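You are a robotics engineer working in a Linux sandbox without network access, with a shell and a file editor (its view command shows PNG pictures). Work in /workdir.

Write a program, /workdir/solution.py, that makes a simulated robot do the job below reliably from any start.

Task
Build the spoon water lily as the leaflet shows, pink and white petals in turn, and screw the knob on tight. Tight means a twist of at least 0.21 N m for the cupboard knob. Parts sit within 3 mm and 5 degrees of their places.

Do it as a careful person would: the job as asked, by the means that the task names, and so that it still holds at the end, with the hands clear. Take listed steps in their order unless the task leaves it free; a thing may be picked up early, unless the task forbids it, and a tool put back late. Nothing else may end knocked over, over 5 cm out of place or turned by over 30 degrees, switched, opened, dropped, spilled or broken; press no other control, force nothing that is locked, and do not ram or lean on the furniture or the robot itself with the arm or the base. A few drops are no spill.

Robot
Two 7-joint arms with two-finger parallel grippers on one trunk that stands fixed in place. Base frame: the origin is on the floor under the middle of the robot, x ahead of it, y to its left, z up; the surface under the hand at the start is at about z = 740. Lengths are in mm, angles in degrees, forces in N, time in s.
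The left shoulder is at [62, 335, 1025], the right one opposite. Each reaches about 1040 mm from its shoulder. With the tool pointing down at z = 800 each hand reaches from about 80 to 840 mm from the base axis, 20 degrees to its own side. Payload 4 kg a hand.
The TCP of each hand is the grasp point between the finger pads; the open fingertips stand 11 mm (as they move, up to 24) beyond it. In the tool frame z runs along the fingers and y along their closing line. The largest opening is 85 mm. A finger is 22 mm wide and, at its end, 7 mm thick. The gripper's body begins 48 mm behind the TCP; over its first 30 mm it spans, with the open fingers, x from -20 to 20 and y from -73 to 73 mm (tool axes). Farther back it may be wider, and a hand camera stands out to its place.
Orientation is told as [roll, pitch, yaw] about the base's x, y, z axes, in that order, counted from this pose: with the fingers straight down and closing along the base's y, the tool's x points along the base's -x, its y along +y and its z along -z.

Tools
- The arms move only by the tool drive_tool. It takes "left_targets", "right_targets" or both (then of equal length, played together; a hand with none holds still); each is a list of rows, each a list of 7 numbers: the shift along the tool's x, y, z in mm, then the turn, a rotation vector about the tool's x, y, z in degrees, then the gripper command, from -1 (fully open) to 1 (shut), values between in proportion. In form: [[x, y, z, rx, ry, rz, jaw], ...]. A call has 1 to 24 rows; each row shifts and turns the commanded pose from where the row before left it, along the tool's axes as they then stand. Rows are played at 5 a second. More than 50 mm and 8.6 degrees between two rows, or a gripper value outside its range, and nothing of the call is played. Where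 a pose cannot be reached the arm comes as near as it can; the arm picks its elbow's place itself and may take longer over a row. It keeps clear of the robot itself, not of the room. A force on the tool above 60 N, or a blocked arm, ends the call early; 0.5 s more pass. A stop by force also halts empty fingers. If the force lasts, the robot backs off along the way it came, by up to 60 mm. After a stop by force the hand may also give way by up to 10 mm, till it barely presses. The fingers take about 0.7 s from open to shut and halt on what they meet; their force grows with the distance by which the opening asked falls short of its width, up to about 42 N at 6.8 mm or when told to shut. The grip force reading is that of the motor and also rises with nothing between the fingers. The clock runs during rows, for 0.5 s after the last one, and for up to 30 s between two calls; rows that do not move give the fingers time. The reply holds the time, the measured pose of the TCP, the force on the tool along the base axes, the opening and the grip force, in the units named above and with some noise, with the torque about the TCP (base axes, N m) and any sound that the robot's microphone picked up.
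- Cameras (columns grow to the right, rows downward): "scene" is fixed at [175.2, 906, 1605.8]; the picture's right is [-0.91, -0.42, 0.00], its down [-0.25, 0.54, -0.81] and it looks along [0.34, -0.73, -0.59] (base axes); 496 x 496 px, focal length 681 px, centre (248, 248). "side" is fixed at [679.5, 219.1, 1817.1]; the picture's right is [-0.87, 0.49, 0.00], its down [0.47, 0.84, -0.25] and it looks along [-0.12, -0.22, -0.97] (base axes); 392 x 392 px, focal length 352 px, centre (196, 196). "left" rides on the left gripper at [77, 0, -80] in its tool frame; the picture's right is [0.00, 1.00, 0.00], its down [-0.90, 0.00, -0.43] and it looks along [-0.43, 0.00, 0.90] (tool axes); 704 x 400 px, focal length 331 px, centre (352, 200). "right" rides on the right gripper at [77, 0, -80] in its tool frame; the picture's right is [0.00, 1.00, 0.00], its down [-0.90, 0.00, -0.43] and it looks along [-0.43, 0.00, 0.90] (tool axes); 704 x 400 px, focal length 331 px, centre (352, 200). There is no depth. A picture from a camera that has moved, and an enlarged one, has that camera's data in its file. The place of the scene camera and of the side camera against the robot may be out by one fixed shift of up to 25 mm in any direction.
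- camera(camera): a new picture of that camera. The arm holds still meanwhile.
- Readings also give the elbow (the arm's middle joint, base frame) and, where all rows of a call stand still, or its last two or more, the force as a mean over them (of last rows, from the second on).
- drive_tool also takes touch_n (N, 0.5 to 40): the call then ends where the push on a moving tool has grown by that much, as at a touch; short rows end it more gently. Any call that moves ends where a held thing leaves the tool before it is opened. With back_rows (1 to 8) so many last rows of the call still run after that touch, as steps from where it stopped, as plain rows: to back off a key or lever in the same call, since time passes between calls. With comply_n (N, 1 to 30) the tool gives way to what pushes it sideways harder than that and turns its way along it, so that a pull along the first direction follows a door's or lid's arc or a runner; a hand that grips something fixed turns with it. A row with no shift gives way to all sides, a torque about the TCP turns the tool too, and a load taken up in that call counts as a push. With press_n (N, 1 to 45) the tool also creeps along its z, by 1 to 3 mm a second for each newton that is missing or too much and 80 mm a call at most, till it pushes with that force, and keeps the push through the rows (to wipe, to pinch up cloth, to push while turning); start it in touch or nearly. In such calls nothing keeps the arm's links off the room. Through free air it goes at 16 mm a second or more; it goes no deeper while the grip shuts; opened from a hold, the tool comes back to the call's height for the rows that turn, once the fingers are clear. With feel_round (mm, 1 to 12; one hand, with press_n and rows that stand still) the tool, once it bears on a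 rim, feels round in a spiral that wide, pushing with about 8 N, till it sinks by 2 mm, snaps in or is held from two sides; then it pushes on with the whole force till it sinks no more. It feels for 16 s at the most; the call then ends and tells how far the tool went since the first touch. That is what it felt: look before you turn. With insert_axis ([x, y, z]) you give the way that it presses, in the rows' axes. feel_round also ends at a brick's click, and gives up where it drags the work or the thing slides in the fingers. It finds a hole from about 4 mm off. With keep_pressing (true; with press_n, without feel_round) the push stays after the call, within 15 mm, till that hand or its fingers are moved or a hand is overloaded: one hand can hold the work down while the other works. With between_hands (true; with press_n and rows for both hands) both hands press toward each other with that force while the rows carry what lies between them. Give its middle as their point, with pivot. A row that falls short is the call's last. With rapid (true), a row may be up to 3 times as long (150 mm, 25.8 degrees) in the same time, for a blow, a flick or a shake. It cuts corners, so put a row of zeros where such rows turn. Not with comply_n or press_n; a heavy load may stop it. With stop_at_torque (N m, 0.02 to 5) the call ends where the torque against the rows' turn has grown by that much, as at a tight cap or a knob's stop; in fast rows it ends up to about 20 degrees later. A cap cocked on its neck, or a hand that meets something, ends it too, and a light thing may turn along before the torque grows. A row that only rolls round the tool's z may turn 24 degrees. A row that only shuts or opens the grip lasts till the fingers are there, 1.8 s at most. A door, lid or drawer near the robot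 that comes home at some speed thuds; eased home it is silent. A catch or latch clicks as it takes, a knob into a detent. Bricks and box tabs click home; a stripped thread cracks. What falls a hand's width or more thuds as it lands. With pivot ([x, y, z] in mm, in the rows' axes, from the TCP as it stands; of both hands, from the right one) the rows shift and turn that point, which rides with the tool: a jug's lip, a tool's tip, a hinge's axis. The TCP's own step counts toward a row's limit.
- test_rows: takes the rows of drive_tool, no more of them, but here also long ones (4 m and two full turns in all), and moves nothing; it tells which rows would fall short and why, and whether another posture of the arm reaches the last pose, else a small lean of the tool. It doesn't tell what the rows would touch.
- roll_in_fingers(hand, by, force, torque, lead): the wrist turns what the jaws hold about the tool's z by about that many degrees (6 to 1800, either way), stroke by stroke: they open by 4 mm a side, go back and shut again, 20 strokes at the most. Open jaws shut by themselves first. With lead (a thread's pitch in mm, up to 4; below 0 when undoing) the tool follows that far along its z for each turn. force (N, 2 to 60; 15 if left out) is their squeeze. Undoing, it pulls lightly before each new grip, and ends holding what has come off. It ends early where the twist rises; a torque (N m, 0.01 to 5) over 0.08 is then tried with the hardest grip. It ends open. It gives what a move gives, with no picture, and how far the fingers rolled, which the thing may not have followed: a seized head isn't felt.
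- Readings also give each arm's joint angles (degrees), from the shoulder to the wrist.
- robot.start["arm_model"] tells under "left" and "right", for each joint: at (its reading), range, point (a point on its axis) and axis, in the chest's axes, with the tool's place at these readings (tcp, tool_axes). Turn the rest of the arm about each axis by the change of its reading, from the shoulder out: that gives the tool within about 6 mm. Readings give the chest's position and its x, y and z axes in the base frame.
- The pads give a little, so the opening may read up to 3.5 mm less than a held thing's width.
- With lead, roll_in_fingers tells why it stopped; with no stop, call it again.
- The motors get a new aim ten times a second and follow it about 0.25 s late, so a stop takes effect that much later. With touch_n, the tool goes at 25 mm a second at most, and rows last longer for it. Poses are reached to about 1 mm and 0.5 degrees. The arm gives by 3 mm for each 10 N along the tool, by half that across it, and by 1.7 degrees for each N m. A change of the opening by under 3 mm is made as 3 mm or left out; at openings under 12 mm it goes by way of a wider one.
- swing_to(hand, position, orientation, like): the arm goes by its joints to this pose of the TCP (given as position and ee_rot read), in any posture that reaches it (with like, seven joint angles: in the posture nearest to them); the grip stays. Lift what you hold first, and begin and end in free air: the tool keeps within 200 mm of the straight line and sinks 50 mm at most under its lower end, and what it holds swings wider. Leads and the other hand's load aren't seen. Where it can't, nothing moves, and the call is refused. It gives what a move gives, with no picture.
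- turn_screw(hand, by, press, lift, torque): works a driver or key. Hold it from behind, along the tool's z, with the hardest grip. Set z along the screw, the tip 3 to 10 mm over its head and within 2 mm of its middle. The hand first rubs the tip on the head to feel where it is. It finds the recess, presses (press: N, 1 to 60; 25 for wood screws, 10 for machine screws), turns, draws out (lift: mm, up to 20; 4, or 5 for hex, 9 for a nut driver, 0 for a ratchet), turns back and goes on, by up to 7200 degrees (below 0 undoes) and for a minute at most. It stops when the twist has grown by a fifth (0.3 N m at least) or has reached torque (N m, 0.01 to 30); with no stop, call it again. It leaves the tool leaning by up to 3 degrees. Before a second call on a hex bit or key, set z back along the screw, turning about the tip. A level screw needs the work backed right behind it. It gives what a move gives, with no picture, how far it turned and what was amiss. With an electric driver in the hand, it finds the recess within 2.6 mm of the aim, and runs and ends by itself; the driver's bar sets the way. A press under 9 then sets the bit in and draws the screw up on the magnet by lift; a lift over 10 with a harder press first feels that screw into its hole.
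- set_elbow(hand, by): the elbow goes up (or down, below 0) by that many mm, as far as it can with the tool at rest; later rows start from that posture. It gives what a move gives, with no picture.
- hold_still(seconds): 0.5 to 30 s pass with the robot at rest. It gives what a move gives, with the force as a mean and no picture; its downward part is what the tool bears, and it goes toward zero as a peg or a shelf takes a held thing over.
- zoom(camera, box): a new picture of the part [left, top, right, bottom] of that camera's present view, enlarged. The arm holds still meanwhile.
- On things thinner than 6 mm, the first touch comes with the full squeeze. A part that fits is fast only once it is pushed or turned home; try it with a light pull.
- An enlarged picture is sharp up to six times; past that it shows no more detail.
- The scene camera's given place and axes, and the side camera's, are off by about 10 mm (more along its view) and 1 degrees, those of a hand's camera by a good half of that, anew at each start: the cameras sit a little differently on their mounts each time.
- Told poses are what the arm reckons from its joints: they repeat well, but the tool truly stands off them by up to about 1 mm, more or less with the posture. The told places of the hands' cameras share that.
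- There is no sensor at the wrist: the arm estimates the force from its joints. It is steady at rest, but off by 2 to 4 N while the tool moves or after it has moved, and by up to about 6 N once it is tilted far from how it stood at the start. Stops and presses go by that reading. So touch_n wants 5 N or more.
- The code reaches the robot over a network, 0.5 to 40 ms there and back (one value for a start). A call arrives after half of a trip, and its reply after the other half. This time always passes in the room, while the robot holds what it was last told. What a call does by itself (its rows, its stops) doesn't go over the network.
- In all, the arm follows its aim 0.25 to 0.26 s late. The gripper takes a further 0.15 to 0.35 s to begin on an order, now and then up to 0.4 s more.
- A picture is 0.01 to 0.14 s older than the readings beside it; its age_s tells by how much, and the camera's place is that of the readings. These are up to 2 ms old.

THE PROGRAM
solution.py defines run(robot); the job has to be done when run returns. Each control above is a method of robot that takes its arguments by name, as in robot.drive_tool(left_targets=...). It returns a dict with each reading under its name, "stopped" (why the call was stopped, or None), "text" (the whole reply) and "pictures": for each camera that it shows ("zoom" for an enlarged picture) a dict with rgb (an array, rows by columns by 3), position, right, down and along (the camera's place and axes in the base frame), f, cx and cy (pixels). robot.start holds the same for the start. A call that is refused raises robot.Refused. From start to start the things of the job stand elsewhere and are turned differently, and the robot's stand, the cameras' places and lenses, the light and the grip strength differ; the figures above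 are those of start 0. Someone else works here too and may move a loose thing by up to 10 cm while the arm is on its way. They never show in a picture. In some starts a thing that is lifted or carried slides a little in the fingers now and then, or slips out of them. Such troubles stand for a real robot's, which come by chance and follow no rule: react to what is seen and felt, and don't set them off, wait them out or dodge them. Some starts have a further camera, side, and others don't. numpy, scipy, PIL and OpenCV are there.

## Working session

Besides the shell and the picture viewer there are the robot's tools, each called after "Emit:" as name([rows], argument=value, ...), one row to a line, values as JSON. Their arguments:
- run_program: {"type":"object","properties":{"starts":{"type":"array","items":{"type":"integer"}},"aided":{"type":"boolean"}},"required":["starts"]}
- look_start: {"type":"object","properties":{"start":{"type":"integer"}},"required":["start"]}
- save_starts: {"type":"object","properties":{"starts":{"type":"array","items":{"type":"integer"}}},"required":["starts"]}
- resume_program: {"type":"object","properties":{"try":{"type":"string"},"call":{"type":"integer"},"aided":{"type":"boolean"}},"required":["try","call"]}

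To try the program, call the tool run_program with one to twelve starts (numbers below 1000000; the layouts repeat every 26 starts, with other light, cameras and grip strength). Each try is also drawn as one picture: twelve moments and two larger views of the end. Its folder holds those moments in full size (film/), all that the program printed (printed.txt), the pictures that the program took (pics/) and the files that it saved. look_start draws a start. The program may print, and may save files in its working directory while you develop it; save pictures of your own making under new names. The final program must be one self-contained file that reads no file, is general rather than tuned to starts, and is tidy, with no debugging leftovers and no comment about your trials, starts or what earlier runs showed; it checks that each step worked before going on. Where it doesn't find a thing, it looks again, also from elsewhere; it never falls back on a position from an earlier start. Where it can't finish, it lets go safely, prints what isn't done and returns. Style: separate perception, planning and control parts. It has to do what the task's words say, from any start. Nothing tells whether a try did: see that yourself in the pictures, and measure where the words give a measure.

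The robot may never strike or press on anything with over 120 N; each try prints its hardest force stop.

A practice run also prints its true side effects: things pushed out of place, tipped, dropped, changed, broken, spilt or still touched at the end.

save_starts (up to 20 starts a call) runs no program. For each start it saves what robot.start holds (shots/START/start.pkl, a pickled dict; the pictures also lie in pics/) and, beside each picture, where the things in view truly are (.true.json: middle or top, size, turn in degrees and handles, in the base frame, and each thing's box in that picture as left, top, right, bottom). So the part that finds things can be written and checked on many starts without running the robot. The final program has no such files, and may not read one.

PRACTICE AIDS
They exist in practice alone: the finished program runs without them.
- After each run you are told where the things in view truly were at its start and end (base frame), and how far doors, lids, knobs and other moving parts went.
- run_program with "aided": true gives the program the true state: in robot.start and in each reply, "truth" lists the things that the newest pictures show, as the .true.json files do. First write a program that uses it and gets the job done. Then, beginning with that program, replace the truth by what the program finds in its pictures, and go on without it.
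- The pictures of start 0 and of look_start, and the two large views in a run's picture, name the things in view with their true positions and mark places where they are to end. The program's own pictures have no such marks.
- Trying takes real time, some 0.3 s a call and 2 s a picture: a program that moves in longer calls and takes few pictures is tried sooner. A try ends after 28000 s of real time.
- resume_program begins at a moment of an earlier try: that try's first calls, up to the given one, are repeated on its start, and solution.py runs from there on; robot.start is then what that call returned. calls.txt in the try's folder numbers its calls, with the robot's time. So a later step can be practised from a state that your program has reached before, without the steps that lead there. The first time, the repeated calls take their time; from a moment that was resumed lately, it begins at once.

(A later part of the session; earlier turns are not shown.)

```bash
cd /workdir && ls && wc -l src/*.py && ls runs | tail -5 && ls runs/025_start0 && cat runs/025_start0/log.txt | cut -c1-220
```

```text
build.py
c4.py
c5.py
c6.py
c7.py
c8.py
c9.py
cal1.py
cal2.py
cal3.py
col1.py
dev.py
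ed.py
ex1.py
ex10.py
ex11.py
ex12.py
ex13.py
ex14.py
ex2.py
ex3.py
ex4.py
ex5.py
ex5lib.py
ex6.py
ex7.py
ex8.py
ex9.py
exb.py
exlib.py
grip1.py
hooks.py
m1.py
m2.py
m3.py
m4.py
m5.py
m6.py
mont.py
p0.py
p1.py
p2.py
p3.py
pics
runs
s1.py
s2.py
s3.py
s4.py
s5.py
s6.py
s7.py
s8.py
s9.py
shape1.py
shape2.py
shape3.py
shape4.py
shots
showlog.py
solution.py
src
start0
sv.py
t1.py
t2.py
truth.py
v
wm.py
  189 src/a_geometry.py
  143 src/b_models.py
  226 src/c_fit.py
  282 src/d_find.py
   65 src/d_world.py
   80 src/e_arm.py
  360 src/f_plan.py
   75 src/f_route.py
  123 src/g_hand.py
  344 src/h_skills.py
   83 src/i_job.py
 1970 total
024_start23
024_start24
024_start25
025_start0
025_start2
calls.txt
film
film.png
fit
fit_0122_close_in.jpg
log.txt
pics
printed.txt
solution.py
state_0109.pkl
state_0123.pkl
[32 48s]    calibrate_on teaspoon [ 507.5 -300.3  742.7] yaw13.1 tilt27.9 True d=[-3.23 -4.83 -3.45] r=[-0.4  0.6 -0.2] miss (6, np.float64(0.38))  
[87 128s]    calibrate_on pink spoon [519.9 172.1 742.3] yaw-84.9 tilt22.7 True d=[-7.05  0.12 -7.02] r=[ 0.1 -0.4 -0.4] miss (6, np.float64(0.25))  
[109 146s]    survey missing []  cpu47
[109 146s] TAKE right tin [ 396.8 -259.2  739.2] yaw7.0 tilt1.3 pitch-13 roll34 w4 lean35 direct slot None cost 0.4
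[122 197s]    close_in d=[ 0.27 -0.85 -0.54] r=[-0.8 -0.5  0.3] score 0.69 n1095 
[122 197s] PRINT Trying again: there is less room round the tin than it seemed.
[123 198s] PRINT Stopped: no tin can be taken. Not built in: tin, large hub, pink spoon, white spoon, small hub, teaspoon, disc, knob.
[123 198s] END cpu 49
```

```bash
cd /workdir && cat src/a_geometry.py src/b_models.py
```

```text
import functools
import itertools
from dataclasses import dataclass, field

import cv2
import numpy as np
from scipy.optimize import least_squares, linear_sum_assignment
from scipy.spatial import ConvexHull
from scipy.spatial.transform import Rotation

# ======================================================================================
# Geometry: poses are 4 x 4 matrices, lengths are in mm, angles in degrees
# ======================================================================================

X, Y, Z = np.eye(3)
TOOL_DOWN = np.diag([-1.0, 1.0, -1.0, 1.0])


def unit(v):
    return v / np.maximum(np.linalg.norm(v, axis=-1, keepdims=True), 1e-9)


def frame(rotation=np.eye(3), origin=(0, 0, 0)):
    pose = np.eye(4)
    pose[:3, :3], pose[:3, 3] = rotation, origin
    return pose


def shift(*xyz):
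    return frame(origin=np.ravel(xyz))


def turn(axis, angle=1.0):
    """Turn about an axis by an angle, or by a rotation vector alone."""
    return frame(Rotation.from_rotvec(np.asarray(axis, float) * angle, degrees=True).as_matrix())


def raised(pose, height):
    return shift(0, 0, height) @ pose


def inverse(pose):
    return frame(pose[:3, :3].T, -pose[:3, :3].T @ pose[:3, 3])


def place(pose, points):
    return np.asarray(points, float) @ pose[:3, :3].T + pose[:3, 3]


def rotation_vector(pose):
    return Rotation.from_matrix(pose[:3, :3]).as_rotvec(degrees=True)


def angle_between(a, b):
    return float(np.degrees(np.arccos(np.clip(unit(a) @ unit(b), -1, 1))))


def heading(v):
    return float(np.degrees(np.arctan2(v[1], v[0])))


def wrap(angle, period=360.0):
    return (angle + period / 2) % period - period / 2


def tilt_of(pose):
    return angle_between(pose[:3, 2], Z)


def blend(a, b, share):
    """The pose that share of the way from a to b."""
    pose = a @ turn(rotation_vector(inverse(a) @ b), share)
    pose[:3, 3] = a[:3, 3] + share * (b[:3, 3] - a[:3, 3])
    return pose


def pose_from_reading(position, angles):
    return frame(Rotation.from_euler("xyz", angles, degrees=True).as_matrix(), position) @ TOOL_DOWN


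def reading_from_pose(pose):
    angles = Rotation.from_matrix((pose @ TOOL_DOWN)[:3, :3]).as_euler("xyz", degrees=True)
    return pose[:3, 3].tolist(), angles.tolist()


def ring(radius, z, count=32):
    angles = np.linspace(0, 2 * np.pi, count, endpoint=False)
    return np.c_[radius * np.cos(angles), radius * np.sin(angles), np.full(count, float(z))]


def corners(xs, ys, zs):
    return np.array(list(itertools.product(xs, ys, zs)), float)


def along_segments(starts, ends, spacing):
    """Evenly spread points on segments, and for each the number of its segment."""
    lengths = np.linalg.norm(ends - starts, axis=1)
    reach = np.r_[0, np.cumsum(lengths)]
    at = np.arange(spacing / 2, reach[-1], spacing)
    index = np.searchsorted(reach, at) - 1
    share = (at - reach[index]) / lengths[index]
    return starts[index] + share[:, None] * (ends - starts)[index], index


class Convex:
    """A convex piece of a solid. Its tag tells what its edges look like; None hides them."""

    def __init__(self, points, tag=None, crease=50.0):
        hull = ConvexHull(points)
        self.tag = tag
        self.points = hull.points[hull.vertices]
        self.planes = np.unique(hull.equations.round(5), axis=0)
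        self.middle = (self.points.min(0) + self.points.max(0)) / 2
        self.radius = np.linalg.norm(self.points - self.middle, axis=1).max()
        face, corner = np.nonzero(hull.neighbors > np.arange(len(hull.neighbors))[:, None])
        sides = np.stack([hull.equations[face], hull.equations[hull.neighbors[face, corner]]], 1)
        bend = np.einsum("ij,ij->i", sides[:, 0, :3], sides[:, 1, :3])
        real = bend < 0.99999
        self.starts = hull.points[hull.simplices[face, (corner + 1) % 3]][real]
        self.ends = hull.points[hull.simplices[face, (corner + 2) % 3]][real]
        self.sides, self.sharp = sides[real], bend[real] < np.cos(np.radians(crease))

    def edges_seen_from(self, eye):
        """Masks of the outline's edges and of the sharp edges that face the eye."""
        facing = self.sides[..., :3] @ eye + self.sides[..., 3] > 0
        return facing[:, 0] != facing[:, 1], facing.all(1) & self.sharp

    def hides(self, points, eye, grow=0.0):
        """Whether the line of sight from each point to the eye passes through this piece."""
        at_point = points @ self.planes[:, :3].T + self.planes[:, 3] - grow
        at_eye = self.planes[:, :3] @ eye + self.planes[:, 3] - grow
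        with np.errstate(divide="ignore", invalid="ignore"):
            share = at_point / (at_point - at_eye)
        enters = np.where(at_point > 0, np.where(at_eye > 0, 2.0, share), 0.0).max(1)
        leaves = np.where((at_point <= 0) & (at_eye > 0), share, 1.0).min(1)
        return enters < leaves

    def distance(self, points):
        """A lower bound of each point's distance from the piece; below 0 inside it."""
        return (points @ self.planes[:, :3].T + self.planes[:, 3]).max(-1)


@dataclass
class Mark:
    """A closed line on a flat face, running anticlockwise about the face's normal."""
    line: np.ndarray
    tag: str = "hole"
    normal: np.ndarray = field(default_factory=lambda: Z)


class Solid:
    """A rigid thing: convex pieces and the marks on them."""

    def __init__(self, pieces, marks=()):
        self.pieces, self.marks = list(pieces), list(marks)
        self.points = np.vstack([piece.points for piece in self.pieces])
        self.middle = (self.points.min(0) + self.points.max(0)) / 2
        self.radius = np.linalg.norm(self.points - self.middle, axis=1).max()

    def hides(self, points, eye, grow=0.0):
        return np.any([piece.hides(points, eye, grow) for piece in self.pieces], axis=0)

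    def distance(self, points):
        return np.min([piece.distance(points) for piece in self.pieces], axis=0)

    def visible_edges(self, eye, spacing):
        """Points on the edges that the eye sees: place, direction, outward side and tag."""
        groups = []
        for piece in self.pieces:
            if piece.tag:
                for chosen, tag in zip(piece.edges_seen_from(eye), (piece.tag, "crease")):
                    if chosen.any():
                        outward = piece.sides[chosen, :, :3].sum(1)
                        groups.append((piece.starts[chosen], piece.ends[chosen], outward, tag, piece))
        for mark in self.marks:
            if unit(eye - mark.line[0]) @ mark.normal > 0.15:
                ends = np.roll(mark.line, -1, axis=0)
                groups.append((mark.line, ends, np.cross(ends - mark.line, mark.normal), mark.tag, None))
        found = [(np.zeros((0, 3)),) * 3 + (np.zeros(0, str),)]
        for starts, ends, outward, tag, owner in groups:
            points, index = along_segments(starts, ends, spacing * (0.6 if owner is None else 1.0))
            seen = np.ones(len(points), bool)
            for piece in self.pieces:
                if piece is not owner:
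                    seen &= ~piece.hides(points, eye, -0.05 if owner is None else 0.05)
            index = index[seen]
            found.append((points[seen], unit(ends - starts)[index], unit(outward)[index],
                          np.full(len(index), tag)))
        return tuple(np.concatenate(column) for column in zip(*found))


# ======================================================================================
# Shapes of the parts and of the hand
# ======================================================================================

def lathe(profile, tag=None, count=32, crease=170.0):
    return Convex(np.vstack([ring(radius, z, count) for radius, z in profile]), tag, crease)


def slot_mark(pose, width):
    """The mouth of a slot whose long side runs along the y axis of the pose."""
    return Mark(place(pose, np.array([[-1, -1, 0], [1, -1, 0], [1, 1, 0], [-1, 1, 0]]) * [1.8, width / 2, 0]))


class Hub(Solid):
    """A wooden disc with a ring of slots and a boss. The origin is in its bottom face."""

    FACE = 20.0

    def __init__(self, radius, boss, height, slots, slot_radius, slot_width):
        self.height, self.boss = height, boss
        self.slots = [turn(Z, 360 / slots * k) @ shift(slot_radius, 0, self.FACE) for k in range(slots)]
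        super().__init__(
            [lathe([(radius - 1, 0), (radius, 1), (radius, self.FACE - 1), (radius - 1, self.FACE)], "wood"),
             lathe([(boss, 1), (boss, height - 1), (boss - 1, height)], "wood")],
            [slot_mark(slot, slot_width) for slot in self.slots] + [Mark(ring(3.5, height, 24))])


class Spoon(Solid):
    """A spoon as it stands in a slot: the origin is the tang's tip, z runs up the tang and
    the bowl lies toward +x."""

    RISE, THICK = 13.5, 2.8

    def __init__(self, colour, width, bend, stem, waist, bowl):
        (waist_at, waist_width), (bowl_at, length, breadth, depth, proud) = waist, bowl
        self.colour, self.width, self.bend, self.bowl_size = colour, width, bend, (length, breadth)
        self.stem = shift(0, 0, bend) @ turn(Y, -self.RISE)
        self.bowl = self.stem @ shift(bowl_at + length / 2, 0, proud)
        wide, thick = [-width / 2, width / 2], [-self.THICK / 2, self.THICK / 2]
        narrow = [-waist_width / 2, waist_width / 2]
        tang = np.vstack([corners([-0.5, 0.5], [1.6 - width / 2, width / 2 - 1.6], [0]),
                          corners(thick, wide, [2.7, bend - 1.0]),
                          place(self.stem, corners([0.8, 1.4], wide, thick[1:]))])
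        root = np.vstack([corners([1.1], wide, thick), corners([waist_at + 0.2], narrow, thick)])
        neck = np.vstack([corners([stem], wide, thick), corners([waist_at - 0.2], narrow, thick)])
        egg = ring(1, 0, 28)
        egg[:, 1] *= 1 - 0.15 * egg[:, 0]
        egg *= [length / 2, breadth / 2, 0]
        shell = [egg] + [egg * share - [0, 0, 1.5 + depth * (1 - share ** 2)] for share in (1, 0.75, 0.4)]
        super().__init__([Convex(tang, "steel"), Convex(place(self.stem, root), "steel"),
                          Convex(place(self.stem, neck), "steel"),
                          Convex(place(self.bowl, np.vstack(shell)), colour)])


def rack_solid(length, columns, pitch, slot_width):
    places = [shift(x, (k - (columns - 1) / 2) * pitch, RACK_HEIGHT) for k in range(columns) for x in (-12, 12)]
    block = corners([-40, 40], [-length / 2, length / 2], [0, RACK_HEIGHT])
    return Solid([Convex(block, "grey")], [slot_mark(pose, slot_width) for pose in places])


def tin_solid():
    """A fluted wall round a floor with a hole."""
    rim = ring(1, TIN_HEIGHT, 160)
    rim[:, :2] *= 56.0 + 1.1 * np.cos(np.linspace(0, 40 * np.pi, 160, endpoint=False))[:, None]
    stave = [(r, side * r * 0.268, z) for r, z in ((42, 0), (43, 0), (52, 15.3), (53, 15.3)) for side in (-1, 1)]
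    wall = [Convex(place(turn(Z, angle), stave)) for angle in range(0, 360, 30)]
    marks = [Mark(rim, "green"), Mark(ring(43.2, TIN_FLOOR, 48), "plain"), Mark(ring(3.5, TIN_FLOOR, 24), "plain")]
    return Solid(wall + [lathe([(43, 0), (43, TIN_FLOOR - 0.2)], count=12)], marks)


def knob_solid():
    """Eight lobes on a short foot."""
    profile = [(7.6, 6), (16.1, 11.8), (16.2, 19.5), (11.6, 24.8), (2, KNOB_HEIGHT)]
    bar = np.vstack([ring(radius, z, 24) * [1, 0.62, 1] for radius, z in profile])
    return Solid([Convex(place(turn(Z, angle), bar), "orange", 170) for angle in range(0, 180, 45)]
                 + [lathe([(9, 0), (9, 1.6), (6.5, 6.5)], "orange")])


def leaflet_solid():
    """A leaning board on a prop. The origin is under the middle of its lower edge."""
    board = place(shift(0, 0, 9) @ turn(Y, 31), corners([0, 2], [-210, 210], [0, 297]))
    prop = np.vstack([board + [3, 0, -2], corners([5, 190], [-210, 210], [0, 7])]) * [1, 0.995, 1]
    return Solid([Convex(board, "paper", 170), Convex(prop)])


TABLE = 740.0
ROOM = np.array([[100.0, -900.0], [1100.0, 900.0]])
ROD_TOP, STAND_SEAT, RACK_HEIGHT = 111.0, 22.0, 22.5
TIN_FLOOR, TIN_HEIGHT, DISC_HEIGHT, KNOB_HEIGHT = 2.0, 16.0, 12.3, 26.0

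SOUP_SPOON = dict(width=10.0, bend=20.0, stem=28.6, waist=(15.5, 7.1), bowl=(25.5, 55.8, 37.6, 7.5, 1.0))
SHAPES = {
    "stand": Solid([lathe([(59.7, 0), (59.7, 10.5), (56.4, 13)], "black", 48), lathe([(25, 2), (25, STAND_SEAT)]),
                    lathe([(3, 5), (3, ROD_TOP - 1.2), (1.8, ROD_TOP)], "steel", 12)]),
    "tin": tin_solid(),
    "large hub": Hub(38.0, 15.0, 32.0, 8, 30.0, 11.0),
    "small hub": Hub(28.0, 12.0, 43.0, 6, 20.0, 9.0),
    "disc": Solid([lathe([(26, 0), (26, DISC_HEIGHT - 1.1), (24.9, DISC_HEIGHT)], "yellow", 48)],
                  [Mark(ring(3.5, DISC_HEIGHT, 24), "plain")]),
    "knob": knob_solid(),
    "pink spoon": Spoon("pink", **SOUP_SPOON),
    "white spoon": Spoon("white", **SOUP_SPOON),
    "teaspoon": Spoon("purple", 8.0, 19.3, 20.9, (11.8, 5.6), (18.0, 41.5, 27.9, 5.3, 0.7)),
    "long rack": rack_solid(230, 4, 60, 11),
    "short rack": rack_solid(146, 3, 52, 9),
    "leaflet": leaflet_solid(),
}

CAMERA_MOUNT = shift(77, 0, -80) @ turn(Y, -25.4) @ turn(Z, 90)
WIDEST = 85.0


def fingertip(opening):
    """How far the fingertips stand beyond the TCP; they swing forward as they close."""
    return float(np.sqrt(57.5 ** 2 - (opening / 2 - 5.6) ** 2) - 33.0)


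def prism(half_depth, outline):
    return np.array([(x, y, z) for x in (-half_depth, half_depth) for y, z in outline], float)


@functools.cache
def fingers_solid(opening):
    inner, tip = opening / 2, fingertip(opening)
    swing = opening / WIDEST
    one_side = [corners([-11, 11], [inner, inner + 7], [tip - 38, tip]),
                prism(8, [(inner + 6, tip - 7), (inner + 10, tip - 7), (inner + 13, tip - 15),
                          (inner + 13, tip - 40), (inner + 6, tip - 40)]),
                prism(15, [(inner + 1, tip - 38), (inner + 14, tip - 36), (inner + 33, tip - 41),
                           (65 + 5 * swing, -58 - 25 * swing), (58 + 5 * swing, -72 - 21 * swing), (30, -88)]),
                prism(20, [(inner + 2, tip - 50), (inner + 13, tip - 44), (20, -84), (7, -78)])]
    return Solid([Convex(points * [1, side, 1]) for points in one_side for side in (-1, 1)])


HAND_BODY = Solid([
    Convex(prism(15, [(-17, -48), (17, -48), (-42, -80), (42, -80), (-36, -97), (36, -97)])),
    lathe([(40, -96), (40, -260)], count=12), lathe([(45, -250), (62, -290), (62, -330), (45, -360)], count=12),
    Convex(corners([-56, -30], [-17, 17], [-119, -78])),
    Convex(place(CAMERA_MOUNT, corners([-20, 20], [-15, 15], [-29, -3]))),
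    Convex(np.vstack([corners([35], [-8, 8], [-125, -113]), corners([72], [-8, 8], [-109, -97])])),
    Convex(corners([30, 81], [-46, 46], [-161, -135]))])
```

```bash
cd /workdir && cat src/c_fit.py src/d_world.py
```

```text
# ======================================================================================
# Perception: pictures, and solids fitted to their edges
# ======================================================================================

TONES = np.array([[1 / 3, 1, 0.5], [1 / 3, -1, 0.5], [1 / 3, 0, -1]], np.float32)  # light, red, yellow


class View:
    """A picture of a hand camera, with the tool's pose and the fingers that stand before the lens."""

    def __init__(self, picture, tool, mount, fingers=None):
        self.rgb = picture["rgb"]
        self.focal = float(picture["f"])
        self.centre = np.array([picture["cx"], picture["cy"]]) - 0.5
        self.size = np.array(self.rgb.shape[1::-1])
        self.tool, self.mount = tool, mount
        self.smooth = cv2.GaussianBlur(self.rgb.astype(np.float32), (0, 0), 0.9) + 12.0
        self.fingers = fingers

    @property
    def camera(self):
        return self.tool @ self.mount

    @property
    def eye(self):
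        return self.camera[:3, 3]

    def project(self, points):
        local = place(inverse(self.camera), points)
        return local[..., :2] / np.maximum(local[..., 2:], 1.0) * self.focal + self.centre

    def rays(self, pixels):
        flat = (np.asarray(pixels, float) - self.centre) / self.focal
        return np.concatenate([flat, np.ones_like(flat[..., :1])], -1) @ self.camera[:3, :3].T

    def at_height(self, pixels, z):
        rays = self.rays(pixels)
        return self.eye + rays * (z - self.eye[2]) / np.minimum(rays[..., 2:], -1e-3)

    def scale_at(self, point):
        """Pixels per mm."""
        return self.focal / max((point - self.eye) @ self.camera[:3, 2], 1.0)

    def frames(self, points):
        pixels = self.project(points)
        return ((pixels > 3) & (pixels < self.size - 4)).all(-1)

    def free_of_fingers(self):
        mask = np.ones(self.rgb.shape[:2], np.uint8)
        for piece in self.fingers.pieces:
            grown = piece.points + 2 * np.sign(piece.points - piece.middle)
            pixels = np.clip(self.project(place(self.tool, grown)), -1e5, 1e5).astype(np.int32)
            cv2.fillConvexPoly(mask, cv2.convexHull(pixels), 0)
        return mask

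    def overlooks(self, points):
        """A quick test whether points far below the fingers are in the picture."""
        columns, rows = np.moveaxis(np.clip(self.project(points), 0, self.size - 1).astype(int), -1, 0)
        return self.frames(points) & (self.free_of_fingers[rows, columns] > 0)

    def shows(self, points, others=(), grow=1.0):
        """Whether each point is in the picture, with neither the fingers nor others before it."""
        seen = self.frames(points)
        for solid, pose in [*([(self.fingers, self.tool)] if self.fingers else []), *others]:
            back = inverse(pose)
            if seen.any():
                seen[seen] = ~solid.hides(place(back, points[seen]), place(back, self.eye), grow)
        return seen

    def sample(self, pixels):
        pixels = pixels.astype(np.float32)
        return cv2.remap(self.smooth, pixels[..., 0], pixels[..., 1], cv2.INTER_LINEAR,
                         borderMode=cv2.BORDER_REPLICATE)

    def tones(self, points):
        """Light, red and yellow at rows and columns of points."""
        return np.log(self.sample(self.project(points))) @ TONES

    def table_tones(self):
        """The wooden table is the largest of the yellowish areas."""
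        tones = np.log(self.smooth[::8, ::8]).reshape(-1, 3) @ TONES
        order = np.argsort(tones[:, 2])
        return np.median(tones[order[int(0.55 * len(order)):int(0.9 * len(order))]], axis=0)


def sharpened(picture, tiles):
    """One large picture from enlargements of the parts of a picture, lit as that picture is."""
    side = round(len(tiles) ** 0.5)
    rough = cv2.resize(picture["rgb"], None, fx=side, fy=side).astype(np.float32)
    parts = [part for row in np.vsplit(rough, side) for part in np.hsplit(row, side)]
    for part, tile in zip(parts, tiles):
        fine = tile["rgb"].astype(np.float32)
        part[:] = fine * (cv2.GaussianBlur(part, (0, 0), 8) + 1) / (cv2.GaussianBlur(fine, (0, 0), 8) + 1)
    return {"rgb": np.clip(rough, 0, 255).astype(np.uint8), **{key: picture[key] * side for key in ("f", "cx", "cy")}}


def edge_strength(tags, slopes):
    """How much a change of (brightness, redness, yellowness), going outward, suits each tag."""
    light, red, yellow = slopes.transpose(2, 0, 1)
    plain = np.sqrt(light ** 2 + 2 * red ** 2 + 2 * yellow ** 2)
    suited = {
        "hole": 0.6 * light,
        "pink": 0.7 * yellow - 1.3 * red,
        "purple": 0.8 * yellow - 0.4 * red,
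        "white": np.maximum(1.6 * yellow - 0.5 * light, -light),
        "green": red,
        "orange": -0.8 * red - 0.6 * yellow,
        "yellow": -yellow,
        "wood": np.maximum(-2.5 * red - 1.5 * yellow, 0.5 * plain),
        "black": 0.5 * light + yellow,
    }
    strength = plain
    for tag in set(tags) & set(suited):
        strength = np.where((tags == tag)[:, None], np.maximum(suited[tag], 0), strength)
    return strength


class Edges:
    """A solid's visible edge points in one view, and the picture's edges found across each."""

    CHOICES = 4

    def __init__(self, view, solid, pose, reach, others=(), spacing=1.5):
        local, direction, outward, tags = solid.visible_edges(place(inverse(pose), view.eye), spacing)
        seen = view.shows(place(pose, local), others)
        self.view, self.local, self.tags = view, local[seen], tags[seen]
        self.scale = view.scale_at(place(pose, solid.middle))
        self.pixels = view.project(place(pose, self.local))
        run = view.project(place(pose, self.local + 0.1 * direction[seen])) - self.pixels
        self.normals = unit(run[:, ::-1] * [1, -1])
        out = view.project(place(pose, self.local + 0.1 * outward[seen])) - self.pixels
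        self.normals *= np.where((out * self.normals).sum(1) < 0, -1, 1)[:, None]
        self.offsets = self.weights = np.zeros((0, self.CHOICES))
        if len(self.local):
            self.search(int(np.clip(reach * self.scale, 4, 70)))

    def search(self, reach):
        steps = np.arange(-reach - 2, reach + 3)
        lines = self.pixels[:, None] + steps[None, :, None] * self.normals[:, None]
        beside = self.normals[:, None, ::-1] * [1, -1]
        profile = sum(self.view.sample(lines + k * beside) for k in (-1.5, 0, 1.5)) / 3
        level = cv2.blur(profile, (13, 1), borderType=cv2.BORDER_REPLICATE)[:, 1:-1]
        strength = edge_strength(self.tags, (profile[:, 2:] - profile[:, :-2]) / (2 * level) @ TONES)
        before, here, after = strength[:, :-2], strength[:, 1:-1], strength[:, 2:]
        peaks = np.where((here > before) & (here >= after), here, 0)
        exact = steps[2:-2] + 0.5 * (before - after) / np.minimum(before - 2 * here + after, -1e-9)
        best = np.argsort(-peaks, axis=1)[:, :self.CHOICES]
        power = np.take_along_axis(peaks, best, 1) ** 2
        self.offsets = np.where(power > 0, np.take_along_axis(exact, best, 1), 0) / self.scale
        self.weights = power / (power + 0.03 ** 2) * np.sqrt(power / (power.max(1, keepdims=True) + 1e-9))

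    def travel(self, pose):
        """How far each point has moved across its edge, in mm, if the solid has this pose."""
        return ((self.view.project(place(pose, self.local)) - self.pixels) * self.normals).sum(1) / self.scale

    def pull(self, travel, blur):
        """For each point the gap to the edge that it most likely belongs to, and the trust in it."""
        gaps = self.offsets - travel[:, None]
        odds = self.weights * np.exp(-0.5 * (gaps / max(blur, 0.7 / self.scale)) ** 2)
        total = odds.sum(1)
        return (odds * gaps).sum(1) / (total + 1e-9), total / (total + 0.15)


@dataclass
class Fit:
    pose: np.ndarray
    score: float                # share of the visible edge points that lie on an edge
    count: int
    shares: dict                # that share for each tag


def nudged(pose, pivot, step):
    """The pose shifted by step[:3] and turned by step[3:] about a point of it, in its own axes."""
    return pose @ shift(pivot + step[:3]) @ turn(step[3:]) @ shift(-pivot)


def fit_solid(solid, pose, views, slack, blurs=(3.0, 1.5, 0.7, 0.3), others=(), spacing=1.5):
    """Moves a solid onto the edges in the views. Slack is the doubt about the first pose:
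    three shifts and three turns in the solid's own axes."""
    step, probes = np.zeros(6), np.eye(6) * 0.01
    stiffness = np.diag(1 / np.square(slack))
    for blur in blurs:
        now = nudged(pose, solid.middle, step)
        edges = [Edges(view, solid, now, 3 * blur + 0.5, others, spacing) for view in views]
        slopes = np.vstack([np.stack([e.travel(nudged(pose, solid.middle, step + probe)) / 0.01
                                      for probe in probes], 1) for e in edges])
        for _ in range(5):
            now = nudged(pose, solid.middle, step)
            gaps, trust = np.hstack([e.pull(e.travel(now), blur) for e in edges])
            weighted = slopes.T * trust / (2 * blur) ** 2
            step = step + np.linalg.solve(weighted @ slopes + stiffness, weighted @ gaps - stiffness @ step)
    pose = nudged(pose, solid.middle, step)
    trust = np.hstack([e.pull(e.travel(pose), blurs[-1])[1] for e in edges])
    tags = np.hstack([e.tags for e in edges])
    shares = {tag: float(trust[tags == tag].mean()) for tag in set(tags)}
    return Fit(pose, float(trust.sum() / (len(trust) + 5)), len(trust), shares)


def best_fit(solid, poses, views, slack, blurs=(3.0, 1.5, 0.7, 0.3), others=(), finalists=3, doubt=lambda pose: 0):
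    """The best fit from many first guesses: all are tried roughly, the best few finely."""
    def merit(fit):
        return fit.score - doubt(fit.pose)

    spacing = max(solid.radius / 25, 1.0)
    rough = [fit_solid(solid, pose, views, slack, blurs[:2], others, 2 * spacing) for pose in poses]
    return max((fit_solid(solid, fit.pose, views, slack, blurs[1:], others, spacing)
                for fit in sorted(rough, key=merit)[-finalists:]), key=merit)


def fit_mount(marks):
    """Where the camera truly sits on the hand, and the largest miss of that fit. Each mark is a pose
    of the tool, and where one and the same point then lay in the camera's frame."""
    def mount(x):
        return CAMERA_MOUNT @ shift(x[:3]) @ turn(x[3:6])

    def misses(x):
        gaps = [(place(inverse(tool @ mount(x)), x[6:]) - seen, unit(seen)) for tool, seen in marks]
        return np.concatenate([gap - 0.8 * (gap @ depth) * depth for gap, depth in gaps])

    first = np.r_[np.zeros(6), place(marks[0][0] @ CAMERA_MOUNT, marks[0][1])]
    best = least_squares(lambda x: np.r_[misses(x) / 0.2, x[:6] / [4, 4, 8, 0.6, 0.6, 0.6]], first).x
    return mount(best), np.abs(misses(best)).max()


# ======================================================================================
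# Perception: what is known of the table
# ======================================================================================

class World:
    """The loose things, the lily as far as it is built, and what else stands in the way."""

    def __init__(self):
        self.fixed, self.loose, self.lily, self.ground = [], [], [], Ground()
        self.held = None        # the thing in the fingers, in the tool's frame

    @property
    def things(self):
        return self.fixed + self.loose + self.lily

    def others(self, *things):
        return [thing for thing in self.things if thing not in things]

    def lying(self, *kinds):
        return [thing for thing in self.loose if thing.kind in kinds]

    def built(self, *kinds):
        return [thing for thing in self.lily if thing.kind in kinds]

    def missing(self):
        known = [thing.kind for thing in [*self.things, self.held] if thing]
        return [kind for kind, looks in LOOKS.items() if known.count(kind) < looks.count]

    def survey(self, views):
        """Takes in views that cover the whole table."""
        self.fixed = find_leaflet(views) or self.fixed
        self.review(views)
        self.ground.measure(views, self.things)

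    def review(self, views):
        """Follows the loose things in new views: forgets those that have left, and adds those newly seen."""
        self.loose = [thing for thing in self.loose if self.confirm(thing, views)]
        kinds = self.missing()
        if kinds:
            found = [sighting for view in views for sighting in sightings(view, kinds, self.things)]
            for thing in merged(found, views, self.things):
                self.loose.append(thing)
                self.ground.explain(thing)

    def confirm(self, thing, views):
        """Whether a thing is still at its place, as far as the views tell."""
        others = as_obstacles(self.others(thing))
        views = [view for view in views if view.shows(thing.points, others).mean() > 0.8]
        if not views:
            return True
        fit = fit_solid(thing.solid, thing.pose, views, lying_slack(thing.kind, 1.5), (2, 1.2, 0.9), others, 2.0)
        if fit.score < 0.4 or gap_between(thing, fit.pose) > 7:
            return False
        thing.pose = fit.pose
        return True

    def move_lily(self, part, pose):
        """The lily follows one of its parts to a new place; a hub's petals also turn with it."""
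        turned = pose @ inverse(part.pose)
        moved = shift((pose - part.pose)[:3, 3])
        for thing in self.lily:
            rides = thing is part or ("spoon" in thing.kind and hub_for(thing.kind) == part.kind)
            thing.pose = (turned if rides else moved) @ thing.pose
```

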